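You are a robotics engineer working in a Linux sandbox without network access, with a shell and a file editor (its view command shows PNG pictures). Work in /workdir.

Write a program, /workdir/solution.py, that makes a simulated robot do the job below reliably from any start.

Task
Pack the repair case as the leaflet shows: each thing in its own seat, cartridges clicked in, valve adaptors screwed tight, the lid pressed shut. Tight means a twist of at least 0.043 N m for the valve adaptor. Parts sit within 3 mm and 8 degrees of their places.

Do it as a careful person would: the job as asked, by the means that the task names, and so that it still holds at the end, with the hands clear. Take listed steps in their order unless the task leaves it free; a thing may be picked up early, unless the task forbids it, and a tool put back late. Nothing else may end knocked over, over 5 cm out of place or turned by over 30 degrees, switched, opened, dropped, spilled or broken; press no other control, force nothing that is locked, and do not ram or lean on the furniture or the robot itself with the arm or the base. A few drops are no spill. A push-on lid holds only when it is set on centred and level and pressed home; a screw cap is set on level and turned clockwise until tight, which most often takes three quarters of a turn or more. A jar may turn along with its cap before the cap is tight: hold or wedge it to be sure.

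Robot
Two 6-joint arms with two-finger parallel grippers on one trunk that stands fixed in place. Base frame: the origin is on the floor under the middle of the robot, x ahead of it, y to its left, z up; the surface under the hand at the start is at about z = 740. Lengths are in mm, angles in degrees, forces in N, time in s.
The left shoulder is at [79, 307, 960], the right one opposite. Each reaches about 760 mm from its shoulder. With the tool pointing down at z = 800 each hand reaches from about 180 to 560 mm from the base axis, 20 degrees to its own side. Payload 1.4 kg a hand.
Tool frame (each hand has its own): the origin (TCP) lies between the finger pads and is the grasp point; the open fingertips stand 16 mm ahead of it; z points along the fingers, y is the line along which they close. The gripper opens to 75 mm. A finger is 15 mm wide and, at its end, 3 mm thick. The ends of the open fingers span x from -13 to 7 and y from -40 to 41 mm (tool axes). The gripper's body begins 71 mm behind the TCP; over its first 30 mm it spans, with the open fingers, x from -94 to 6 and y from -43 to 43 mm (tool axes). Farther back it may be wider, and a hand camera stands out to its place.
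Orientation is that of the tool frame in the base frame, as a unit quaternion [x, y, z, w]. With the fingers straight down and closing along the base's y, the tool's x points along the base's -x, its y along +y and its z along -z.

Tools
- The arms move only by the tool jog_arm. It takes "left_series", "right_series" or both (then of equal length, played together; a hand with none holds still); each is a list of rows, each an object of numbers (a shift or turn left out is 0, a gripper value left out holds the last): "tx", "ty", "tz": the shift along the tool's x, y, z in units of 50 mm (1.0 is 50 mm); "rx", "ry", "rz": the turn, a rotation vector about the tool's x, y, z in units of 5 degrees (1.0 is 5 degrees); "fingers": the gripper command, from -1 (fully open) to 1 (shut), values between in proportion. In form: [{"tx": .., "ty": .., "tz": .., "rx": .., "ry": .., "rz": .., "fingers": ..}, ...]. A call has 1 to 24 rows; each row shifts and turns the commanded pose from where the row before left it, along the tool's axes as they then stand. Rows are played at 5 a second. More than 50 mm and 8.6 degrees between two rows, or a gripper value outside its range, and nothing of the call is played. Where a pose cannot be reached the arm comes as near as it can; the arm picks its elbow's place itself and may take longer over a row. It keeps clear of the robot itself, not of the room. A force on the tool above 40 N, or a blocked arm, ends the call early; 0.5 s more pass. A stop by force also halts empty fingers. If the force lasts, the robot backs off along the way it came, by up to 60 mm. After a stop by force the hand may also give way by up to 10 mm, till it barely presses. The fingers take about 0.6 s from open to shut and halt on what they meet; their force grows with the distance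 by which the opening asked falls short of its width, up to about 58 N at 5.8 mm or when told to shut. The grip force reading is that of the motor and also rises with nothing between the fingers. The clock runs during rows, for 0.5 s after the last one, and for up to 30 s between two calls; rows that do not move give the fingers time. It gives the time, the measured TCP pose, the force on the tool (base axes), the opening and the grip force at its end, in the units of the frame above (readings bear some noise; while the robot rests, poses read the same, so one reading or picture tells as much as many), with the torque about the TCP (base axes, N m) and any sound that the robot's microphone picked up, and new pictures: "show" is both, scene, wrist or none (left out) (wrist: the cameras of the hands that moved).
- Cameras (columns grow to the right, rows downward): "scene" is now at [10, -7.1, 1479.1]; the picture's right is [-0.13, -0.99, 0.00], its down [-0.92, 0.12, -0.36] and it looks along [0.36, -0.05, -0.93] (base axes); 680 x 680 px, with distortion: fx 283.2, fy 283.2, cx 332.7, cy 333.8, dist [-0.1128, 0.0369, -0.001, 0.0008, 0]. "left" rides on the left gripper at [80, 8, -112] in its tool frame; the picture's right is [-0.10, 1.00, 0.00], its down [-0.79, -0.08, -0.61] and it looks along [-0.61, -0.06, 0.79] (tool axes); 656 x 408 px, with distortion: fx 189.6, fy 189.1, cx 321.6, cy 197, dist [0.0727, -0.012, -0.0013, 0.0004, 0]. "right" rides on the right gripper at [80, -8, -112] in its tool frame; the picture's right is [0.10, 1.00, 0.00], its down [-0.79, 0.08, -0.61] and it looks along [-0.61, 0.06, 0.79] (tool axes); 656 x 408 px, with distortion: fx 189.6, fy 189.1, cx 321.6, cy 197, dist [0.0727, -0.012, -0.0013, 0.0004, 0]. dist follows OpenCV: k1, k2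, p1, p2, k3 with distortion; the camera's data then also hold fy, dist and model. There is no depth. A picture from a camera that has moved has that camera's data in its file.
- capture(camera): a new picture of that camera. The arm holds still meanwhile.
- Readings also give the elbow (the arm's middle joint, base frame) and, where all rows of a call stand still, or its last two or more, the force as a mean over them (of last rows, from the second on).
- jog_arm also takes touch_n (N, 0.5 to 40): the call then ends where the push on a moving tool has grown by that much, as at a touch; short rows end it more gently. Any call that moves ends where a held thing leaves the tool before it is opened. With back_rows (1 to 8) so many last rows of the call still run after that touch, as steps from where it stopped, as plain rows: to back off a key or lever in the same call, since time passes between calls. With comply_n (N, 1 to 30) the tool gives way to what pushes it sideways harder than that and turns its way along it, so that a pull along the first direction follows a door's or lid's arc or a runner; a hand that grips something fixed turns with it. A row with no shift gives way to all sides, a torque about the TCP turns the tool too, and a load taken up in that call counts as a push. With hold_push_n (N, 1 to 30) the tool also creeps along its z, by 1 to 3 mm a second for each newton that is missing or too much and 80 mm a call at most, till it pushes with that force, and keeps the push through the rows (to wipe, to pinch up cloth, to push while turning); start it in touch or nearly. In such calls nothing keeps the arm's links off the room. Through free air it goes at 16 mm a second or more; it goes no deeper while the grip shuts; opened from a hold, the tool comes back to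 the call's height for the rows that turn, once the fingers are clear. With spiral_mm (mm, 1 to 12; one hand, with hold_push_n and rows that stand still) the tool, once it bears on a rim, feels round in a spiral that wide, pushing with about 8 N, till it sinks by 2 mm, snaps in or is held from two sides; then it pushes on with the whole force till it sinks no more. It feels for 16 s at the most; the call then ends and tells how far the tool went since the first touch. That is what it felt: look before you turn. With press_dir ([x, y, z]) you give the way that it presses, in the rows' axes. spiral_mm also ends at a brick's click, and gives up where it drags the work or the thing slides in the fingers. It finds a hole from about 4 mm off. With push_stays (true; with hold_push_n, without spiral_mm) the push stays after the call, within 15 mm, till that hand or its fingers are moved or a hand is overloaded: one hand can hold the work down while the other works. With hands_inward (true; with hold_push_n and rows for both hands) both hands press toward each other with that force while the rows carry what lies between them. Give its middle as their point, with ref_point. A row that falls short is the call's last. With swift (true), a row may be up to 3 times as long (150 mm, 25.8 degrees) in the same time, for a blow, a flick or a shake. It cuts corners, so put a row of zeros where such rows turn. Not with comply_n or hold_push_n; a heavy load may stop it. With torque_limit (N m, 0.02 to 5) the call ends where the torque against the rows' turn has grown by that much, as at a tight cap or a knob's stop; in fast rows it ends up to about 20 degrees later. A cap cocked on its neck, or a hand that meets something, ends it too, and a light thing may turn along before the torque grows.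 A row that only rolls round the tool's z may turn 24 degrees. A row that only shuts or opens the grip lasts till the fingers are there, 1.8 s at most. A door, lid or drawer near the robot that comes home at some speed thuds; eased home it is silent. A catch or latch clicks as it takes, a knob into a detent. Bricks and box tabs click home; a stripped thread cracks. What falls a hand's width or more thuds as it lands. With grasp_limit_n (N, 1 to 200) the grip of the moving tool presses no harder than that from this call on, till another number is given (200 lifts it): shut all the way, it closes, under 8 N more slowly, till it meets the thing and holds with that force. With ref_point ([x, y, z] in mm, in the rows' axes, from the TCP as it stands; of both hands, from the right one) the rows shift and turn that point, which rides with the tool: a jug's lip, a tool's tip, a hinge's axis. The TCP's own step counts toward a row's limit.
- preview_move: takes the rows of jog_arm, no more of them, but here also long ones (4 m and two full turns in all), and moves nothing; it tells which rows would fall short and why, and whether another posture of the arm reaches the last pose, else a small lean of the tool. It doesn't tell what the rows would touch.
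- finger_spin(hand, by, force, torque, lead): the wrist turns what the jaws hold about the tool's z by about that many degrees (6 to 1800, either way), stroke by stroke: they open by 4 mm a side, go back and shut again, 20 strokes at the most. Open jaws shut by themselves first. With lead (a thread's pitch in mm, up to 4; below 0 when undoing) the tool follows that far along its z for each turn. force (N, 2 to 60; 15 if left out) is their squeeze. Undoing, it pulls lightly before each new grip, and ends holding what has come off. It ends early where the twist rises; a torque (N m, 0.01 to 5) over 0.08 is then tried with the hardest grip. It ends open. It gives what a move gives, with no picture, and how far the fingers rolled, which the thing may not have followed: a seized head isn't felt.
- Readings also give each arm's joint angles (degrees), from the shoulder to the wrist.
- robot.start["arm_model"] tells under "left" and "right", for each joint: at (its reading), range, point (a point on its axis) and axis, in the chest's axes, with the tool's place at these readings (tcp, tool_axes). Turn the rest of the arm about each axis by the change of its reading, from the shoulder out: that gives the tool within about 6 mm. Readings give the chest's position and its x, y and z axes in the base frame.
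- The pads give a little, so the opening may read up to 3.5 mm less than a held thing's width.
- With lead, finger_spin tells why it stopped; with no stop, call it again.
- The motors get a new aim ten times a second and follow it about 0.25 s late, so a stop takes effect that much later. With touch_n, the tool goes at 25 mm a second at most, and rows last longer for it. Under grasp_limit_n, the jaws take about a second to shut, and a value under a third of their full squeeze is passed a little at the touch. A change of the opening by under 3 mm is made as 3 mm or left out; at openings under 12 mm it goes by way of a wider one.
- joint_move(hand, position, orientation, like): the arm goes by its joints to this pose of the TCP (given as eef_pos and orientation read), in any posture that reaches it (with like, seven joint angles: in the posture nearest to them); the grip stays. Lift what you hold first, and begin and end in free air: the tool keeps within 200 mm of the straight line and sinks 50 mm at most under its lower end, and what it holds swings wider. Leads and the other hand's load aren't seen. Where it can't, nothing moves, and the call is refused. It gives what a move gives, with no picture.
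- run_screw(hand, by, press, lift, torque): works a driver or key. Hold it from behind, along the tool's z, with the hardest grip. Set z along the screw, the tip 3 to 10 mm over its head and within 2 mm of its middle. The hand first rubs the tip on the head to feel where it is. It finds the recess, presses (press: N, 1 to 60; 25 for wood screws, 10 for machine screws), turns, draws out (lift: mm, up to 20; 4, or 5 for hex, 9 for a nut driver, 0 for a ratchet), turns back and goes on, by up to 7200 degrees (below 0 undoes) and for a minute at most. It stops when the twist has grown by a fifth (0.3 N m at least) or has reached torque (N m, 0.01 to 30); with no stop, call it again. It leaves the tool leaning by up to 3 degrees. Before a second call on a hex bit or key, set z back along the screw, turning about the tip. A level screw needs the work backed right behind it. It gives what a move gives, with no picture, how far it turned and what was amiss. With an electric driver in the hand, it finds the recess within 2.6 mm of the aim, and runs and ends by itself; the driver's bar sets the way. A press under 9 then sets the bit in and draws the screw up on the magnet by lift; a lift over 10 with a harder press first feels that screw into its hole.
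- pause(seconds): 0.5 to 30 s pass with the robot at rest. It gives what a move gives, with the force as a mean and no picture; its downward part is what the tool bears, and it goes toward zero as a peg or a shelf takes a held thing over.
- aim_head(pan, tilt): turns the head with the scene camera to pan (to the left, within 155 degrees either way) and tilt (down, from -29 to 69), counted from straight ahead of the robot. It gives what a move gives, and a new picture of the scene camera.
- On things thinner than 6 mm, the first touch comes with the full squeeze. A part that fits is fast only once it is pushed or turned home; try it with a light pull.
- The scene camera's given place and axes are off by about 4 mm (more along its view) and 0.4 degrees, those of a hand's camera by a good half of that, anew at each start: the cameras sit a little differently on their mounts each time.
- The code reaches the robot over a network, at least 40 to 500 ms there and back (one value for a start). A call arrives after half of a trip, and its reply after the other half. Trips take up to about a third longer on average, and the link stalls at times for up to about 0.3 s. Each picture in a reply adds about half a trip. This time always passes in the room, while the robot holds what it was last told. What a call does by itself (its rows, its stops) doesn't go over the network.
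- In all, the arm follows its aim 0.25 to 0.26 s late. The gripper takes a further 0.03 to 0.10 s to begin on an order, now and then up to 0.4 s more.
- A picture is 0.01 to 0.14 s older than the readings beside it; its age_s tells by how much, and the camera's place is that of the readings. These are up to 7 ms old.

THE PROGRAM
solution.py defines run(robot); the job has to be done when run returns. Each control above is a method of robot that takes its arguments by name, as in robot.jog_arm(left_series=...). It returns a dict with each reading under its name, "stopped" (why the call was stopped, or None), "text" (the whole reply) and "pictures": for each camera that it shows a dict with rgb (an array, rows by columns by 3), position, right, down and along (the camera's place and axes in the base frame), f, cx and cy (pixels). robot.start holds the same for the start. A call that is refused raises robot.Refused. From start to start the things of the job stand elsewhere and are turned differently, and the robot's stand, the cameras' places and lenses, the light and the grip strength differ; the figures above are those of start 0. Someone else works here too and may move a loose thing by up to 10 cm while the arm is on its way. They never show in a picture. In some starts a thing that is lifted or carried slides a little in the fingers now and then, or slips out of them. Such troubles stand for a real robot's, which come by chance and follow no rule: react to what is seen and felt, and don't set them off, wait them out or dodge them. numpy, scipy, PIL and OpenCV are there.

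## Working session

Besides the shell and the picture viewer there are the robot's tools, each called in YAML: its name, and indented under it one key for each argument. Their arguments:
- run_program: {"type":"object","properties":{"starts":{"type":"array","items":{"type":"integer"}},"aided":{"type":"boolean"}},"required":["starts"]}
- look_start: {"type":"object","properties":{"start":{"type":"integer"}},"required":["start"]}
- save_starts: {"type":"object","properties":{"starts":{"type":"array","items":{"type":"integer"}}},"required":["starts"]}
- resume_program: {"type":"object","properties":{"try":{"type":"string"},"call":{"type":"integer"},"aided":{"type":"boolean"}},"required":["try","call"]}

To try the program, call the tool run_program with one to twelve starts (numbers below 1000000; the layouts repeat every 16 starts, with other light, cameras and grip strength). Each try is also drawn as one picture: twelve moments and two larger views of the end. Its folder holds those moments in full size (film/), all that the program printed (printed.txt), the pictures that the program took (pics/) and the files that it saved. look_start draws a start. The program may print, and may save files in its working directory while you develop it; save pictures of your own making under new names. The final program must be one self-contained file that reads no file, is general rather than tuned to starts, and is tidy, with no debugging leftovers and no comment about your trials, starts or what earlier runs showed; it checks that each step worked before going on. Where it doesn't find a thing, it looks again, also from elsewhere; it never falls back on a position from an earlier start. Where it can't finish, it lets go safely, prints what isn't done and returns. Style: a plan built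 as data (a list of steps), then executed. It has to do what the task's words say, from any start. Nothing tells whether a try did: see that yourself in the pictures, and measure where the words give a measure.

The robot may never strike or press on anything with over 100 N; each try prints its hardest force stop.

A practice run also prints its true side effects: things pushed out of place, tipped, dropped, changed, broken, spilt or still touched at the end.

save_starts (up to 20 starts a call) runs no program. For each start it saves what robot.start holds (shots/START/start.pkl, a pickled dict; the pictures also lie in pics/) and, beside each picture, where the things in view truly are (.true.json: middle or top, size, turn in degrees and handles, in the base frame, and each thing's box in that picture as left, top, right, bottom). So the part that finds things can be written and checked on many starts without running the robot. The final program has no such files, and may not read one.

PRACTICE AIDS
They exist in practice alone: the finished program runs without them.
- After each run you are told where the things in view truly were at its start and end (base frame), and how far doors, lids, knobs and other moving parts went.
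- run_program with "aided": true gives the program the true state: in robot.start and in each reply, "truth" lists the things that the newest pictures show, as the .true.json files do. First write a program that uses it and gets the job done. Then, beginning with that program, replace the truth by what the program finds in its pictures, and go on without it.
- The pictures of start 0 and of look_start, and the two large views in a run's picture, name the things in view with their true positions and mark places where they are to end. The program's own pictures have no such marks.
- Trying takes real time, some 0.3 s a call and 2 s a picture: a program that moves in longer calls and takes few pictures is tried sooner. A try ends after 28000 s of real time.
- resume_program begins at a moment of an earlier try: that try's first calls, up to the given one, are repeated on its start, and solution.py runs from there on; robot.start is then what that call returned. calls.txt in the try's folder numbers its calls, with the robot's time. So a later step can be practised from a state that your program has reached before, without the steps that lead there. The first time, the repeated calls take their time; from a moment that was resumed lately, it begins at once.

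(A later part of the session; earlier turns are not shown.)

```bash
cd /workdir; cat src/m_hands.py
```

```text
# ---------------------------------------------------------------- taking and placing

FINE = (1.6, 1.0, 0.7)
LOOKOUTS = [(x, y) for x, ys in ((200, (120, 400, -400, -120)), (420, (-150, -450, 450, 150))) for y in ys]
SEARCH = [(0, 0), (0, 0), (0.9, 0), (-0.9, 0), (0, 0.9), (0, -0.9), (1.8, 0), (-1.8, 0)]


def meeting_point(sightings, height, height_spread, size):
    """The point that agrees best with some lines of sight, each from an eye to a measured point, and with a height."""
    normal = np.diag([0, 0, height_spread ** -2])
    pull = normal @ [0, 0, height]
    for (eye, point), spread in zip(sightings[::-1], (0.4, 1.0)):
        along = np.outer(point - eye, point - eye) / norm(point - eye) ** 2
        weight = (np.eye(3) - along) / spread ** 2 + along / (220 / size) ** 2
        normal, pull = normal + weight, pull + weight @ point
    return np.linalg.solve(normal, pull)


@dataclass
class Load:
    """A thing in the fingers: the tool's pose in its frame, where it lay, and where and how the hand's camera last measured it."""
    thing: Thing
    grasp: np.ndarray
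    opening: float
    origin: np.ndarray
    measured_at: np.ndarray = None
    imprint: Imprint = None

    @property
    def foot(self):
        return inverse(self.grasp)[:3, 3]

    def pose(self, tool):
        return tool @ inverse(self.grasp)


class Hands:
    """Moves of the two arms over the bench."""

    def __init__(self, robot):
        self.robot, self.bench = robot, Bench()
        self.arms = [Arm(robot, side) for side in SIGNS]

    def travel(self, arm, goal, pace=28.0):
        """Go up, across and down to a tool pose, with the other arm out of the way."""
        for other in self.arms:
            if other is not arm and not other.parked and not np.allclose(goal, parking(arm.side)):
                self.park(other)
        if not arm.in_step:
            arm.glide(shift(z=np.clip(BENCH_Z + 110 - arm.tool[2, 3], 0, 45)) @ arm.tool)
            arm.regain_step()
        arm.parked = False
        arm.recall_frame(goal[:3, 3])
        spots, load = [BODY_SPOTS, finger_spots(arm.opening)[::4]], arm.load
        if load:
            spots.append(carry(inverse(load.grasp), spots_on(load.thing.kind.bulk, 8)))
        joints = route(arm, goal, np.vstack(spots), self.bench.terrain(load and load.thing))
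        if joints is None:
            raise Trouble("there is no free way for the arm")
        self.check(arm, arm.follow(paced(arm.side, joints, pace)))

    def check(self, arm, played=True):
        if arm.load and arm.opening < 0.6 * arm.load.opening:
            raise Trouble(f"the {arm.load.thing.kind.name} has left the fingers")
        if not played:
            raise Trouble("the arm was stopped")

    def park(self, arm):
        if not arm.parked:
            self.travel(arm, parking(arm.side), 40)
            arm.parked = True

    def head_picture(self):
        """The bench from the head, with both arms out of the way."""
        for arm in self.arms:
            self.park(arm)
        picture = Picture(self.robot.aim_head(pan=0, tilt=60)["pictures"]["scene"])
        return picture.without([part.moved(arm.tool) for arm in self.arms for part in (PALM, fingers_mesh(arm.opening))], 7)

    def seek(self, kinds):
        """Look for things with the hands' cameras, first along the near edge where the head does not see."""
        bench, finds = self.bench, []
        for place in LOOKOUTS:
            arm, wanted = self.arms[int(place[1] < 0)], [kind for kind in bench.missing() if kind in kinds]
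            for tool in viewpoints(arm, np.array([*place, BENCH_Z]), bench.terrain(), 1) if wanted else []:
                arm.open_to(0)
                self.travel(arm, tool, 40)
                finds += bench.search(arm.look(), bench.loose()).things(wanted, place, 220)
                mark("seek", side=arm.side, camera=arm.tool @ arm.mount, tool=arm.tool, finds=[(find.thing.kind.name, round(find.likeness, 2), find.thing.centre.round().tolist()) for find in finds])
                bench.adopt([find for find in finds if find.likeness > 0.88])
        bench.adopt(finds)

    def calibrate(self):
        """Look at the empty case from many postures, to learn how the arms and their cameras truly stand."""
        def view_of_case(arm):
            picture = arm.look()
            start = slide(picture, paint_case, picture.view_of(bench.case), 3, 45)
            return match(picture, paint_case, start, [30, 30, 30, 5, 5, 5], (4, 3, 2, *FINE))

        bench, sightings, mounts, first = self.bench, [], {arm: arm.mount for arm in self.arms}, self.bench.case
        for arm in self.arms:
            for number, tool in enumerate(viewpoints(arm, bench.case[:3, 3], bench.terrain(), 6)):
                self.travel(arm, tool, 40)
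                if number == 0:
                    mounts[arm] = arm.mount = find_mount(arm)
                    posture, sways = arm.joints, []
                    for way in (1, -1, 1):
                        arm.follow(posture - np.outer([1, 2, 2, 2, 1, 0], way * (USUAL_PLAY > 0)))
                        view = view_of_case(arm).view
                        sways.append((arm.readings + arm.offsets, way, view))
                    arm.play = fit_play(arm, sways)
                    arm.slack = -arm.play / 2
                    mark("play", play=arm.play * 10, sways=sways)
                found = view_of_case(arm)
                if found.score > 0.5:
                    sightings.append((arm, arm.joints - arm.offsets, found.view))
                    bench.case = fit_arms(self.arms, sightings, mounts, first)

    def sight_case(self, arm):
        """Measure the case in a hand's picture; it also shows how high and level the hand truly is."""
        bench, picture = self.bench, arm.look()
        if arm.load:
            arm.load.thing.pose = arm.load.pose(arm.tool)
        clear = picture.without(bench.meshes(), 3)
        focus = shift(*np.clip(carry(inverse(bench.case), arm.tool[:3, 3])[:2], np.negative(CASE_HALF), CASE_HALF))
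        view = picture.view_of(bench.case)
        found = match(clear, paint_case, view, [8, 8, 6, 1.5, 1.5, 3], (3.0, *FINE))
        for reach in (30, 80):
            if found.score < 0.6:
                wide = match(clear, paint_case, slide(clear, paint_case, view, 4, reach), [30, 30, 10, 3, 3, 10], (6, 4, 3, 2, *FINE))
                found = wide if wide.score > found.score + 0.03 else found
        mark("case", score=found.score, change=to_six(inverse(focus) @ inverse(view) @ found.view @ focus))
        if found.score < 0.45:
            raise Trouble("the case is not where it was")
        seen = picture.camera @ found.view
        level = shift(*(seen @ focus)[:2, 3], BENCH_Z) @ turn_z(yaw_of(seen)) @ inverse(focus)
        arm.correct(level @ inverse(seen))
        picture.camera = arm.tool @ arm.mount
        bench.move_case(level)
        return picture

    def backdrop(self, picture):
        """What the picture would show of the empty case."""
        image = picture.rgb.copy()
        drawing = paint_case(picture, picture.view_of(self.bench.case), 2)
        if drawing is not None:
            inside = drawing.cover > 0.5
            image[drawing.window][inside] = cv2.GaussianBlur(drawing.colour, (0, 0), 0.4)[inside]
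            image[drawing.window][~inside] = BENCH_COLOUR
        return image

    def sight_load(self, arm, slipped=False):
        """Measure, over the bare bench, how the held thing sits in the fingers."""
        load, whole = arm.load, arm.look()
        kind, picture = load.thing.kind, whole.without(self.bench.meshes(load.thing), 0)
        guess, across = load.pose(arm.tool), turn_z(yaw_of(arm.tool, 1) - 90)[:3, :3]
        turning = 0.01 if kind.spins == ROUND else 0.5
        found, score = measured(picture, kind.mesh, guess, [2, 0.7, 3 if slipped else 0.6, 0.7, 2.5, turning], FINE, across)
        if slipped or score < 0.55:
            wide = measured(picture, kind.mesh, guess, [5, 1, 5, 2, 20, turning], (3, 2.2, *FINE), across, 12)
            found, score = wide if wide[1] > score + 0.06 else (found, score)
        mark("load", side=arm.side, kind=kind.name, guess=guess, found=found, score=score, camera=picture.camera, tool=arm.tool)
        if score < 0.3 and not slipped:
            found = guess
        elif score < 0.3:
            raise Trouble(f"the {kind.name} does not show in the fingers")
        load.thing.pose, load.grasp, load.measured_at = found, inverse(found) @ arm.tool, arm.tool
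        load.imprint = Imprint(whole, load.thing.mesh)

    def sight_thing(self, arm, thing, widely):
        """The line of sight to a thing on the bench, whose pose is brought up to date. Widely, it may lie any way nearby."""
        def fit(guess):
            spread = [15, 15, 8, 0.05, 0.05, 0.01 if guess.round else 12]
            return measured(picture, kind.mesh, guess.pose, spread, (2.5, *FINE), reach=40 if widely and guess is thing else 8)

        kind, picture, guesses = thing.kind, arm.look().without(self.bench.meshes(thing), 0), [thing]
        if widely:
            guesses += [find.thing for find in self.bench.search(picture).things([kind], thing.centre, 90)]
            guesses += [guess.turned(180) for guess in guesses if not guess.round and len(kind.spins) != 2]
        fits = list(map(fit, guesses))
        found, score = max(fits, key=lambda each: each[1] - norm((carry(each[0], kind.centre) - thing.centre)[:2]) / 400)
        mark("thing", side=arm.side, kind=kind.name, guess=thing.pose, found=found, score=score, camera=picture.camera, tool=arm.tool, scores=[round(f[1], 2) for f in fits])
        if score < 0.45:
            raise Trouble(f"the {kind.name} is not where it was")
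        sighting = picture.camera[:3, 3], carry(found, kind.centre)
        height = BENCH_Z + carry(kind.rests()[int(lean_of(found) > 45)], kind.centre)[2]
        centre = meeting_point([sighting], height, 2.5, kind.span)
        thing.pose = shift(*(centre - sighting[1])[:2], height - sighting[1][2]) @ found
        return sighting

    def take(self, arm, thing, tool, finely):
        """Look at a thing, feel for the bench beside it, and close the fingers on it: finely at the height that its seat
        asks for, else down at the bench. Tells whether it was where it was thought."""
        kind, grasp, before = thing.kind, inverse(thing.pose) @ tool, thing.pose
        terrain, width, low = self.bench.terrain(thing), float(kind.width_for(grasp)), grounded(tool, kind.width, kind.ledge)
        opening = next((width + more for more in (30, 22, 16) if terrain.room(carry(low, finger_spots(width + more + 8)), True) > -1),
                       width + 12)
        arm.open_to(opening)
        self.travel(arm, shift(z=HOVER) @ low)
        sightings = [self.sight_thing(arm, thing, True)]
        spin = min(turn_z(np.array(kind.spins)), key=lambda spin: norm(to_six(inverse(before) @ thing.pose @ spin)[3:]))
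        thing.pose = thing.pose @ spin
        change = to_six(inverse(before) @ thing.pose)
        if norm(change[:3]) > 25 or norm(change[3:]) > 12:
            return False
        self.check(arm, arm.glide(arm.raised(grounded(thing.pose @ grasp, opening, kind.ledge), 11), 5))
        if not arm.touch_down(PINCH, arm.tip_height - kind.ledge):
            raise Trouble("the fingers did not find the bench")
        rise = np.array([0, 0, kind.ledge - arm.tip_height])
        arm.correct(pose(rise))
        sightings = [(eye + rise, point + rise) for eye, point in sightings]
        thing.pose = pose(meeting_point(sightings, thing.centre[2], 0.4, kind.span) - thing.centre) @ thing.pose
        mark("touch", rise=rise[2], side=arm.side, elbow=arm.joints[2], lean=lean_of(arm.tool @ DOWN), finely=finely)
        sightings.append(self.sight_thing(arm, thing, False))
        centre = meeting_point(sightings, thing.centre[2], 0.4, kind.span)
        arm.correct(shift(z=thing.centre[2] - centre[2]))
        thing.pose = shift(*(centre - thing.centre)[:2]) @ thing.pose
        tool = thing.pose @ grasp if finely else grounded(thing.pose @ grasp, opening, kind.ledge)
        if finely:
            arm.trim(PINCH, carry(tool, PINCH), yaw_of(tool, 1), aside=0.7, high=1.3)
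            if kind.ribbed:
                width = 8.0
                arm.open_to(12.5)
                arm.touch_down(PINCH, 2.5)
        elif norm((carry(arm.tool, PINCH) - carry(tool, PINCH))[:2]) > 2.5:
            arm.sink(PINCH, -10)
            arm.trim(PINCH, carry(tool, PINCH), yaw_of(tool, 1), aside=1.5)
            arm.touch_down(PINCH, arm.tip_height - kind.ledge)
        arm.shut(kind.grip)
        self.hold(arm, thing, width)
        if finely:
            self.sight_load(arm)
        return True

    def hold(self, arm, thing, width):
        """Note that the fingers have drawn a thing to their middle and squared it, and lift it."""
        kind, heading, pinch = thing.kind, yaw_of(arm.tool, 1), carry(arm.tool, PINCH)
        mark("shut", opening=arm.opening, off=(inverse(thing.pose) @ arm.tool @ pose(PINCH))[:2, 3], tips=arm.tip_height)
        if not 0.4 * width < arm.opening < width + 3:
            arm.open_to(kind.width + 20)
            raise Trouble(f"the fingers missed the {kind.name}")
        if kind.spins != ROUND or lean_of(thing.pose) > 45:
            heading -= wrapped(heading - yaw_of(thing.pose, 1), 90)
        squaring = cv2.Rodrigues(np.cross(turn_z(heading)[:3, 0], arm.tool[:3, 1]))[0]
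        squared = pose(pinch, squaring) @ pose(-pinch) @ thing.pose
        aside = carry(inverse(arm.tool) @ squared, kind.centre)[1]
        arm.load, thing.seat = Load(thing, inverse(squared) @ arm.tool @ shift(y=aside), arm.opening, thing.pose), None
        above = shift(z=32) @ arm.tool
        self.check(arm, arm.sink(PINCH, -9) and arm.glide(above))

    def let_go(self, arm, more=8.0):
        thing = arm.load.thing
        thing.pose = arm.load.pose(arm.tool) if thing.seat is None else self.bench.case @ thing.seat
        arm.open_to(arm.opening + more)
        arm.load = None
        arm.glide(shift(z=HOVER) @ arm.tool, 2.5)
        return thing

    def set_down(self, arm, tool, rest):
        """Stand the held thing on the bench, from a tool pose that leaves it resting as given."""
        load, thing = arm.load, arm.load.thing
        held = np.vstack([carry(inverse(load.grasp), thing.kind.outline), finger_spots(arm.opening)])
        tool = shift(z=-lowest(tool, held)) @ tool
        self.travel(arm, arm.raised(tool, 18))
        arm.touch_down(load.foot, lowest(arm.tool, held))
        self.check(arm)
        arm.correct(shift(z=-lowest(arm.tool, held)))
        self.let_go(arm, 18)
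        lying = lean_of(rest) > 45
        turn = 0.0 if thing.kind.spins == ROUND and not lying else wrapped(yaw_of(thing.pose, 2 * lying) - yaw_of(rest, 2 * lying))
        centre = carry(rest, thing.kind.centre)
        thing.pose = shift(*thing.centre[:2]) @ turn_z(turn) @ shift(*-centre[:2]) @ rest

    def gap(self, arm, mouth):
        """How high the held thing's lowest point is over a pose in the case."""
        return carry(inverse(self.bench.case @ mouth) @ arm.load.pose(arm.tool), arm.load.thing.kind.outline)[:, 2].min()

    def still_held(self, arm, picture):
        load = arm.load
        mark("held", side=arm.side, kind=load.thing.kind.name, found=load.pose(arm.tool), camera=picture.camera, case=self.bench.case,
             likeness=load.imprint.likeness(picture))
        return load.thing.kind is LID or load.imprint.fits(picture)

    def line_up(self, arm, mouth, offset):
        """Bring the held thing to where the shoulder alone takes it into the mouth of its seat. Tells whether it has stayed in the fingers as it was."""
        load, kind = arm.load, arm.load.thing.kind
        for _ in range(10):
            if not self.still_held(arm, self.sight_case(arm)):
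                return False
            target = self.bench.case @ mouth
            goal = target[:3, 3] + turn_z(yaw_of(arm.tool))[:3, :2] @ offset
            heading = None if kind.spins == ROUND else yaw_of(target @ load.grasp, 1)
            change = arm.change_to(load.foot, goal, heading)
            landing = inverse(target) @ load.pose(arm.tool_at(arm.joints + change))
            uneven = np.abs(landing[2, :2]) @ kind.size[:2]
            rough = not 1.5 < self.gap(arm, mouth) < 20 or np.abs(change[3:5]).max() > 2.5 or uneven > max(2.5, kind.size[0] / 45) or lean_of(landing) > 3
            mark("over", gap=self.gap(arm, mouth), change=change * [1, 1, 1, 4.2, 2.9, 1], lean=lean_of(landing), rough=rough)
            if rough:
                self.check(arm, arm.glide(arm.raised(target @ load.grasp, 10), 2.5))
            if arm.trim(load.foot, goal, heading) < 0.9 and not rough:
                return True
        raise Trouble(f"the {kind.name} cannot be brought over its seat")

    def mouth_for(self, arm, seat):
        """The held thing's pose in the case where it enters its seat, turned as suits the arm best."""
        load, kind, terrain = arm.load, arm.load.thing.kind, self.bench.terrain(arm.load.thing)
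        place, spins = self.bench.case @ seat, turn_z(np.array(kind.spins))
        cost = seat_costs(arm, kind, place, load.grasp, terrain, leeway=2.5)
        if kind is ADAPTOR:
            cost -= np.minimum(stroke_steps(arm, place @ spins @ load.grasp, terrain), 10) / 2
        if np.isinf(cost).all():
            raise Trouble(f"the {kind.name} cannot get to its seat as it is held")
        return seat @ spins[cost.argmin()] @ shift(z=kind.rim)

    def insert(self, arm, seat, presses=()):
        """Bring the held thing over its seat by the hand's camera and lower it in, then press harder and harder till it snaps."""
        bench, load, kind = self.bench, arm.load, arm.load.thing.kind
        mouth = None
        for offset in SEARCH:
            if mouth is None:
                mouth = self.mouth_for(arm, seat)
                if kind is LID:
                    self.travel(arm, shift(z=45) @ bench.case @ mouth @ load.grasp)
                    self.sight_case(arm)
                    self.check(arm, arm.glide(arm.raised(bench.case @ mouth @ load.grasp, 12)))
                else:
                    self.travel(arm, arm.raised(bench.case @ mouth @ load.grasp, 15))
            if self.line_up(arm, mouth, offset):
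                entry = min(kind.rim, 4.5)
                self.check(arm, arm.sink(load.foot, self.gap(arm, mouth) + entry, kind.rim - entry + 1, firmly=True))
                picture = self.sight_case(arm)
                gap = self.gap(arm, mouth)
                mark("sunk", elbow=arm.joints[2], lean=lean_of(arm.tool @ DOWN), gap=gap, off=to_six(inverse(bench.case @ mouth) @ load.pose(arm.tool)))
                unmoved = self.still_held(arm, picture)
                if unmoved and gap < -0.6 * kind.rim and (not presses or any(arm.press(PINCH, force) for force in presses)):
                    load.thing.seat = mouth @ shift(z=-kind.rim)
                    return
                if unmoved and abs(gap) < 2.5:
                    ray = load.thing.centre - picture.camera[:3, 3]
                    load.grasp = inverse(pose(-gap * ray / ray[2]) @ load.pose(arm.tool)) @ arm.tool
                arm.sink(load.foot, min(gap, 0) - 11)
                if unmoved:
                    continue
            self.travel(arm, load.measured_at)
            self.sight_load(arm, slipped=True)
            mouth = None
        raise Trouble(f"the {kind.name} does not go into its seat")

    def sight_packed(self, arm, thing):
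        """How far a packed thing is from its seat, in a hand's picture, and how well it shows there."""
        picture = self.sight_case(arm).without(self.bench.meshes(thing), 0)
        found, score = measured(picture, thing.kind.mesh, thing.pose, [3, 3, 3, 0.05, 0.05, 0.01], FINE, backdrop=self.backdrop(picture))
        mark("packed", side=arm.side, kind=thing.kind.name, camera=picture.camera, tool=arm.tool, case=self.bench.case, found=found, score=score, off=(inverse(thing.pose) @ found)[:3, 3])
        return norm((found - thing.pose)[:3, 3]), score

    def close_on_case(self, arm, grasp, opening, force):
        """Close the fingers on something that is fast to the case, at a tool pose in the case's frame."""
        arm.open_to(opening)
        self.travel(arm, shift(z=28) @ self.bench.case @ grasp)
        self.sight_case(arm)
        self.check(arm, arm.glide(arm.raised(self.bench.case @ grasp, 14)))
        self.sight_case(arm)
        goal = carry(self.bench.case @ grasp, PINCH)
        arm.trim(PINCH, goal, aside=0.8)
        self.check(arm, arm.sink(PINCH, carry(arm.tool, PINCH)[2] - goal[2]))
        arm.shut(force)
        mark("closed", opening=arm.opening, off=carry(arm.tool, PINCH) - goal)

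    def draw_back(self, arm):
        """Open the fingers a little and lift them clear."""
        arm.open_to(arm.opening + 9)
        arm.glide(shift(z=HOVER) @ arm.tool, 3)

    def drag_case(self, arm, grasp, goal):
        """Pinch the case's wall and slide the case to a goal."""
        bench = self.bench
        self.close_on_case(arm, grasp, 15, 45)
        if not 0.3 < arm.opening < 6:
            raise Trouble("the fingers missed the case's wall")
        for legs in range(math.ceil(norm((goal - bench.case)[:3, 3]) / 80), 0, -1):
            bench.move_case(between(bench.case, goal, 1 / legs))
            self.check(arm, arm.glide(bench.case @ grasp, 6))
            self.sight_case(arm)
        self.draw_back(arm)

    def draw_in(self, pull, thing):
        """Set a fingertip on a thing and slide it along. Tells whether it was where it was thought."""
        arm, before = pull.arm, thing.centre
        arm.open_to(FULL_OPENING)
        self.travel(arm, pose(-0.25 * (pull.tool[:3, 2] * [100, 100, 0] - [0, 0, 160])) @ pull.tool)
        sightings = [self.sight_thing(arm, thing, True)]
        if norm(thing.centre - before) > 35:
            return False
        for height in (16, 9):
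            self.check(arm, arm.glide(arm.raised(pose(thing.centre - before) @ pull.tool, height)))
            sightings.append(self.sight_thing(arm, thing, False))
            centre = meeting_point(sightings, thing.centre[2], 6, thing.kind.span)
            rise = np.array([0, 0, thing.centre[2] - centre[2]])
            arm.correct(pose(rise))
            sightings = [(eye + rise, point + rise) for eye, point in sightings]
            thing.pose = pose(centre + rise - thing.centre) @ thing.pose
            mark("pin", rise=rise[2], joints=arm.joints)
        goal = carry(pose(thing.centre - before) @ pull.tool, pull.tip)
        arm.trim(pull.tip, goal, aside=1.5)
        arm.touch_down(pull.tip, carry(arm.tool, pull.tip)[2] - goal[2])
        mark("rest", off=carry(arm.tool, pull.tip) - goal, side=arm.side, kind=thing.kind.name, camera=arm.look().camera, found=thing.pose, score=1)
        arm.glide(pose(pull.way) @ arm.tool, 4, (pull.tip, [0, 0, -5]))
        thing.pose = pose(pull.way) @ thing.pose
        mark("pulled", off=carry(arm.tool, pull.tip) - goal - pull.way, side=arm.side, kind=thing.kind.name, camera=arm.look().camera, found=thing.pose, score=1)
        arm.glide(shift(z=HOVER) @ arm.tool)
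        return True

    def twist(self, arm, stud, steps):
        """Turn the held adaptor clockwise by so many steps. Tells whether the case turned along with it."""
        bench = self.bench
        for left in range(steps, 0, -2):
            axis, before, angle = pose(carry(bench.case, stud)), yaw_of(bench.case), -ROUND[1] * min(left, 2)
            turned = axis @ turn_z(angle) @ inverse(axis) @ arm.tool
            level = pose(turned[:3, 3]) @ turn_z(yaw_of(turned) - 180) @ DOWN
            self.check(arm, arm.glide(shift(z=-0.5) @ level, 10))
            told = arm.reply["text"]
            picture = self.sight_case(arm)
            mark("twist", by=angle, case_turn=wrapped(yaw_of(bench.case) - before), slid=norm(carry(bench.case, stud) - axis[:3, 3]), tips=arm.tip_height, opening=arm.opening, j6=arm.joints[5],
                 heard=[line for line in told.split("\n") if "heard" in line], side=arm.side, kind=ADAPTOR.name, camera=picture.camera, found=bench.case @ pose(stud), score=1)
            if wrapped(yaw_of(bench.case) - before) < -5:
                return True
        return False

    def screw_tight(self, thing, force=ADAPTOR.grip, strokes=12):
        """Turn an adaptor on its stud, stroke by stroke, till the case turns along with it."""
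        stud, spins = thing.seat[:3, 3], turn_z(np.array(ROUND))
        for _ in range(strokes):
            terrain, holder = self.bench.terrain(thing), next((arm for arm in self.arms if arm.load), None)
            if holder:
                axis = pose(thing.centre)
                arm, holder.load = holder, None
                steps = stroke_steps(arm, axis @ spins @ inverse(axis) @ arm.tool, terrain)[0]
            else:
                grasps = shift(*stud[:2], SCREW_TIPS + 15) @ spins @ DOWN @ shift(-PINCH[0])
                runs = np.array([stroke_steps(arm, self.bench.case @ grasps, terrain) for arm in self.arms])
                which, start = np.unravel_index(runs.argmax(), runs.shape)
                arm, steps = self.arms[which], runs.max()
                if steps < 2:
                    raise Trouble("no hand has room to turn the valve adaptor")
                self.close_on_case(arm, grasps[start], ADAPTOR.width + 10, force)
            if not 0.7 * ADAPTOR.width < arm.opening < ADAPTOR.width + 2:
                raise Trouble("the fingers missed the valve adaptor on its stud")
            tight = self.twist(arm, stud, steps)
            self.draw_back(arm)
            if tight:
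                return arm
        raise Trouble("the valve adaptor does not get tight")
```

```bash
cd /workdir; cat src/n_plan.py src/i_room.py src/j_calibrate.py
```

```text
# ---------------------------------------------------------------- the job

ATTEMPTS = 6
PRESSES = (12, 20, 27, 33, 38)


class Packer:
    """The steps of the job, each of which may be begun again after a trouble."""

    def __init__(self, robot):
        self.hands = Hands(robot)
        self.bench, self.arms = self.hands.bench, self.hands.arms
        self.shunned, self.last_grasp = [], None

    def look_round(self):
        picture = self.hands.head_picture()
        self.bench.survey(picture)
        self.bench.update(picture)
        self.hands.calibrate()
        self.hands.seek(self.bench.missing())

    def bring_case_near(self):
        bench, goal = self.bench, place_for_case(self.bench)
        way = np.vstack([carry(between(bench.case, goal, share), CASE_SPOTS * [1.05, 1.08, 1]) for share in np.linspace(0.2, 1, 5)])
        mark("goal", change=to_six(inverse(bench.case) @ goal)[[0, 1, 5]], place=goal[:2, 3])
        for _ in range(4):
            if norm(to_six(inverse(bench.case) @ goal) * [1, 1, 1, 1, 1, 2.5]) < 18:
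                return
            self.clear(way, None, goal)
            self.hands.drag_case(*plan_drag(self.arms, bench, goal))
        raise Trouble("the case does not come near")

    def clear(self, points, spared, case):
        """Move the things aside that are in the way of some points."""
        for _ in range(12):
            things = [thing for thing in self.bench.in_the_way(points) if thing is not spared]
            if not things:
                return
            moves = [(self.plan(thing, case @ thing.kind.seats[0], kept_free=points), thing) for thing in things]
            move, thing = min(moves, key=lambda each: each[0].cost if each[0] else np.inf)
            if move is None:
                self.draw_near(thing, spared)
            else:
                self.make(move, thing)
        raise Trouble("things stay in the way")

    def plan(self, thing, place, kept_free=(), terrain=None):
        """A thing's next move toward a place, or aside if some points are to be kept free."""
        bench = self.bench
        terrain = terrain or bench.terrain(thing)
        seating = seating_costs(self.arms, thing.kind, place, Terrain(bench.fixtures, []) if len(kept_free) else terrain)
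        spots = bench.free_spots(thing, terrain, place[:3, 3], kept_free)
        return plan_move(self.arms, thing, place, seating, terrain, spots, self.shunned, aside=len(kept_free) > 0)

    def make(self, move, thing):
        """Make a move. Tells whether the thing is now held, ready for its seat."""
        mark("plan", kind=thing.kind.name, cost=move.cost, side=move.arm.side, direct=move.leave is None, tilt=lean_of(move.take @ DOWN))
        self.last_grasp = move.arm, move.take
        taken = self.hands.take(move.arm, thing, move.take, finely=move.leave is None)
        if taken and move.leave is not None:
            self.hands.set_down(move.arm, move.leave, move.rest)
        return move.arm.load is not None

    def draw_near(self, thing, spared=None):
        """Slide a thing that no hand can take toward where one can."""
        pulls = [pull for pull in (plan_pull(arm, self.bench, thing) for arm in self.arms) if pull]
        if not pulls:
            raise Trouble(f"the {thing.kind.name} is out of reach")
        pull = min(pulls, key=lambda each: each.cost)
        mark("pull", kind=thing.kind.name, cost=pull.cost, side=pull.arm.side, tilt=lean_of(pull.tool @ DOWN), way=pull.way[:2], elbow=pull.arm.solve(pull.tool)[2])
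        if spared is None:
            self.clear(pull.sweep(thing), thing, self.bench.case)
        if self.hands.draw_in(pull, thing):
            self.bench.update(self.hands.head_picture())

    def make_way(self, thing, place):
        """Deal with what keeps a thing from its seat: the case's place, its neighbours or its own place."""
        bench = self.bench
        bare = bench.terrain(*bench.loose())
        if np.isinf(seating_costs(self.arms, thing.kind, place, bare)).all():
            return self.bring_case_near()
        move = self.plan(thing, place, terrain=bare)
        points = carry(move.take, np.vstack([BODY_SPOTS, finger_spots(thing.kind.width + 12)])) if move else ()
        if move and any(other is not thing for other in bench.in_the_way(points)):
            return self.clear(points, thing, bench.case)
        return self.draw_near(thing)

    def fetch(self, kind, seat):
        """Get a thing of a kind into a hand, held as its seat asks. Returns the arm."""
        bench = self.bench
        for _ in range(12):
            if not bench.loose(kind):
                raise Trouble(f"the {kind.name} does not show")
            moves = [(self.plan(thing, bench.case @ seat), thing) for thing in bench.loose(kind)]
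            move, thing = min(moves, key=lambda each: each[0].cost if each[0] else 1000 + reaches(each[1].centre).min())
            if move is None:
                self.make_way(thing, bench.case @ seat)
            elif self.make(move, thing):
                return move.arm
        raise Trouble(f"the {kind.name} does not come to hand")

    def packed(self, kind, seat):
        return next((thing for thing in self.bench.things
                     if thing.kind is kind and thing.seat is not None and norm((thing.seat - seat)[:3, 3]) < 1), None)

    def lay(self, name, number, presses=()):
        kind = KINDS[name]
        if not self.packed(kind, kind.seats[number]):
            arm = self.fetch(kind, kind.seats[number])
            self.hands.insert(arm, kind.seats[number], presses)
            self.hands.sight_packed(arm, self.hands.let_go(arm))

    def click_in(self, name, number):
        self.lay(name, number, PRESSES)

    def screw_on(self, name, number):
        kind, seat = KINDS[name], KINDS[name].seats[number]
        if not self.packed(kind, seat):
            self.hands.insert(self.fetch(kind, seat), seat)
        thing = self.packed(kind, seat)
        self.hands.sight_packed(self.hands.screw_tight(thing), thing)

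    def stand_clear(self):
        self.hands.head_picture()

    def let_go_safely(self):
        """Put what a hand holds back where it lay, and open the hands."""
        for arm in self.arms:
            load = arm.load
            if load and load.thing.seat is None and arm.opening > 0.6 * load.opening:
                try:
                    self.hands.set_down(arm, load.origin @ load.grasp, load.origin)
                except Trouble as trouble:
                    print(f"While putting back the {load.thing.kind.name}: {trouble}")
            arm.load = None
            if not arm.parked:
                self.hands.draw_back(arm)

    def recover(self, step):
        """Free the hands, and see anew where things are."""
        self.shunned += [self.last_grasp] * bool(self.last_grasp)
        self.let_go_safely()
        for arm in self.arms:
            arm.local_frames.clear()
        if step.action is not Packer.look_round:
            picture = self.hands.head_picture()
            self.bench.follow_case(picture)
            self.bench.update(picture)
            self.hands.seek([kind for kind in self.bench.missing()])

    def carry_out(self, step):
        """Do a step, beginning again after each trouble. Tells whether it got done."""
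        self.shunned, self.last_grasp = [], None
        mark("begin", kind=step.text)
        for attempt in range(ATTEMPTS):
            try:
                if attempt:
                    self.recover(step)
                step.action(self, *step.arguments)
                return True
            except Trouble as trouble:
                mark("trouble", why=str(trouble))
                print(f"{step.text}: {trouble}")
        return False


@dataclass
class Step:
    text: str
    action: object
    arguments: tuple = ()


def steps_for(verb, action, *names):
    """One step for each seat of the named kinds."""
    return [Step(f"{verb} {name}" + f" {number + 1}" * (len(KINDS[name].seats) > 1), action, (name, number))
            for name in names for number in range(len(KINDS[name].seats))]


PLAN = [
    Step("look round", Packer.look_round),
    Step("bring the case near", Packer.bring_case_near),
    *steps_for("lay in", Packer.lay, "green lever", "yellow lever", "blue lever"),
    *steps_for("click in", Packer.click_in, "cartridge"),
    *steps_for("lay in", Packer.lay, "spoke key", "patch tin", "rim tape", "brake pad"),
    *steps_for("screw on", Packer.screw_on, "valve adaptor"),
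    *steps_for("stand in", Packer.lay, "lamp cell", "inflator head", "chalk", "glue pot"),
    *steps_for("press on", Packer.click_in, "lid"),
    Step("stand clear", Packer.stand_clear),
]


def run(robot):
    packer = Packer(robot)
    for number, step in enumerate(PLAN):
        if not packer.carry_out(step):
            packer.let_go_safely()
            print("Not done: " + ", ".join(left.text for left in PLAN[number:]))
            return
    print("The case is packed and shut.")
# ---------------------------------------------------------------- room to move

MAP_CORNER, MAP_SHAPE = np.array([-100, -1000]), (2000, 1200)
DECK = box((-100, 150), (-432, 432), (BENCH_Z, 895), BLACK, 40)
CAMERA_BOX = box((-15, 15), (-22, 22), (-23, 1), BLACK, 10).moved(shift(80, 0, -112) @ turn_y(-37.6))


def spots_on(mesh, spacing):
    """Points that cover a mesh about evenly."""
    points = np.concatenate([mesh.corners(), mesh.quads.mean(1), ((mesh.quads + np.roll(mesh.quads, 1, 1)) / 2).reshape(-1, 3)])
    return points[np.unique(np.rint(points / spacing), axis=0, return_index=True)[1]]


BODY_SPOTS = spots_on(joined([box((-94, 8), (-48, 48), (-101, -69), BLACK, 12), box((-86, -2), (-60, 60), (-190, -101), BLACK, 12),
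                              CAMERA_BOX]), 20)
FINGER_SPOTS = np.vstack([spots_on(FINGER.only(FINGER.quads[..., 2].min(1) > 0), 2.5), spots_on(FINGER, 10)]) + [0, 0, 1]


def finger_spots(opening):
    one = carry(shift(y=np.asarray(opening) / 2), FINGER_SPOTS)
    return np.concatenate([one, one * [1, -1, 1]], -2)


def lowest(frame, points):
    """How high the lowest of some points is over the bench."""
    return carry(frame, points)[..., 2].min(-1) - BENCH_Z


def on_map(image, points):
    """A map's values under points of the base frame."""
    columns, rows = np.moveaxis(np.clip(points[..., :2] - MAP_CORNER + 0.5, 0, np.array(MAP_SHAPE[::-1]) - 1).astype(int), -1, 0)
    return image[rows, columns]


class Terrain:
    """How high things stand over the bench, widened by a small and by a large margin."""

    def __init__(self, fixtures, meshes):
        heights = fixtures.copy()
        for mesh in meshes:
            stamp(heights, mesh, MAP_CORNER, base=BENCH_Z)
        self.tight, self.loose = (cv2.dilate(heights, np.ones((size, size), np.uint8)) for size in (3, 25))

    def room(self, points, tight=False):
        """The least height of each set of points over what is under them."""
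        return (points[..., 2] - BENCH_Z - on_map(self.tight if tight else self.loose, points)).min(-1)


def paced(side, corners, pace):
    """Joint angles through the given ones, spaced for about `pace` mm a row."""
    tools = tool_pose(side, corners)
    lengths = np.maximum(norm(np.diff(tools[:, :3, 3], axis=0)), 4 * np.abs(np.diff(corners, axis=0)).max(1)) + 1e-6
    marks = np.concatenate([[0], np.cumsum(lengths)])
    shares = np.linspace(0, 1, 4 + math.ceil(marks[-1] / pace))[1:]
    eased = shares - np.sin(2 * np.pi * shares) / (2 * np.pi) * min(0.7, 0.2 + 4 / len(shares))
    return np.column_stack([np.interp(eased * marks[-1], marks, angles) for angles in corners.T])


def route(arm, goal, spots, terrain, margin=22.0):
    """Joint angles up, across and down to a tool pose, as low as is safe, or None."""
    start = arm.tool
    for level in np.arange(min(start[2, 3], goal[2, 3]), 1120, 12):
        rise, fall = (shift(z=np.linspace(0, max(level - end[2, 3], 0), 8)) @ end for end in (start, goal))
        across = arm.tool_at(np.linspace(arm.solve(rise[-1]), arm.solve(fall[-1]), 48))
        across[:, 2, 3] = np.linspace(rise[-1, 2, 3], fall[-1, 2, 3], 48)
        joints = np.clip(arm.solve(np.concatenate([rise, across, fall[::-1]])), JOINT_RANGE[0] + 2, JOINT_RANGE[1] - 2)
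        if terrain.room(carry(arm.tool_at(joints[7:-7]), spots)).min() > margin:
            return joints
    return None


def parking(side):
    return shift(170, -520 * SIGNS[side], 1010) @ turn_z(-50 * SIGNS[side]) @ DOWN


# ---------------------------------------------------------------- where the hands truly are

def find_mount(arm):
    """Correct the place of the hand's camera by where it sees the open fingers."""
    picture = arm.look(with_fingers=True)
    picture.hidden[238:] = True
    found = match(picture, painter(fingers_mesh(arm.opening), flat=True), inverse(arm.mount),
                  [4, 4, 4, 0.01, 0.01, 0.01], (2.5, 1.5, 1.0, 0.7))
    return inverse(found.view) if found.score > 0.6 else None


def viewpoints(arm, target, terrain, count):
    """Tool poses that look at a point from postures as unlike as can be."""
    yaw, tilt, roll, aside, distance = np.array(list(itertools.product(
        range(-135, 136, 15), (-25, -10, 5, 20, 35), (-25, 0, 25), (-22, 0, 22), (240, 300, 380)))).T
    turns = turn_z(yaw) @ turn_y(-tilt) @ turn_x(roll) @ DOWN
    eyes = turns @ arm.mount @ turn_x(10) @ turn_y(aside) @ shift(z=distance)
    tools = pose(target - eyes[:, :3, 3]) @ turns
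    joints = arm.solve(tools)
    fit = (joint_room(joints) > 8) & (-eyes[:, 2, 2] > 0.6) & (tools[:, 0, 3] > 260) & (tools[:, 2, 3] < 1020)
    fit[fit] = terrain.room(carry(tools[fit], np.vstack([BODY_SPOTS, finger_spots(FULL_OPENING)]))) > 50
    if not fit.any():
        return []
    tools, joints, cost = tools[fit], joints[fit], (np.abs(aside) + np.abs(roll) + np.abs(distance - 300) / 4)[fit]
    chosen = [np.argmin(cost + np.abs(joints[:, 5]) / 2)]
    while len(chosen) < count:
        apart = norm((joints[:, None] - joints[chosen]) * [1, 1, 1, 1, 1.3, 0.5]).min(1)
        chosen.append(np.argmax(apart - 0.3 * cost))
    return list(tools[chosen])


def fit_play(arm, sightings):
    """The play of the joints, from views of one thing at nearly one posture, reached from either side."""
    def misses(play):
        places = np.array([arm.tool_at(angles - way * play / 2) @ arm.mount @ view for angles, way, view in sightings])
        apart = to_six(inverse(places[:-1]) @ places[1:]) / [0.15, 0.15, 0.15, 0.04, 0.04, 0.04]
        return np.append(apart, (play - USUAL_PLAY) / (0.8 * USUAL_PLAY + 0.001))

    return np.clip(least_squares(misses, USUAL_PLAY, loss="soft_l1").x, 0, 0.8) * (USUAL_PLAY > 0)


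def fit_arms(arms, sightings, mounts, case):
    """Give the arms the offsets, chest and camera mounts that agree best with their views of the case.

    Returns the case's pose.
    """
    def apply(values):
        chest = shift(z=960) @ from_six(values[3:9]) @ shift(z=-960)
        for arm, own in zip(arms, values[9:].reshape(2, 12)):
            arm.chest, arm.frame, arm.offsets, arm.mount = chest, chest, own[:6], mounts[arm] @ from_six(own[6:])
        return case @ shift(values[0], values[1]) @ turn_z(values[2])

    def misses(scaled):
        place = apply(scaled * spread)
        seen = np.array([arm.tool_at(angles + arm.offsets) @ arm.mount @ view for arm, angles, view in sightings])
        return np.concatenate([(to_six(inverse(place) @ seen) / [1.4, 1.4, 1.0, 0.25, 0.25, 0.3]).ravel(), scaled])

    spread = np.array([4, 4, 0.7] + [3, 3, 3, 1, 1, 1.5] + 2 * ([2.0] * 6 + [0.3, 0.3, 1.0, 0.25, 0.25, 0.25]))
    return apply(least_squares(misses, np.zeros(len(spread)), loss="soft_l1", f_scale=2.5).x * spread)
```

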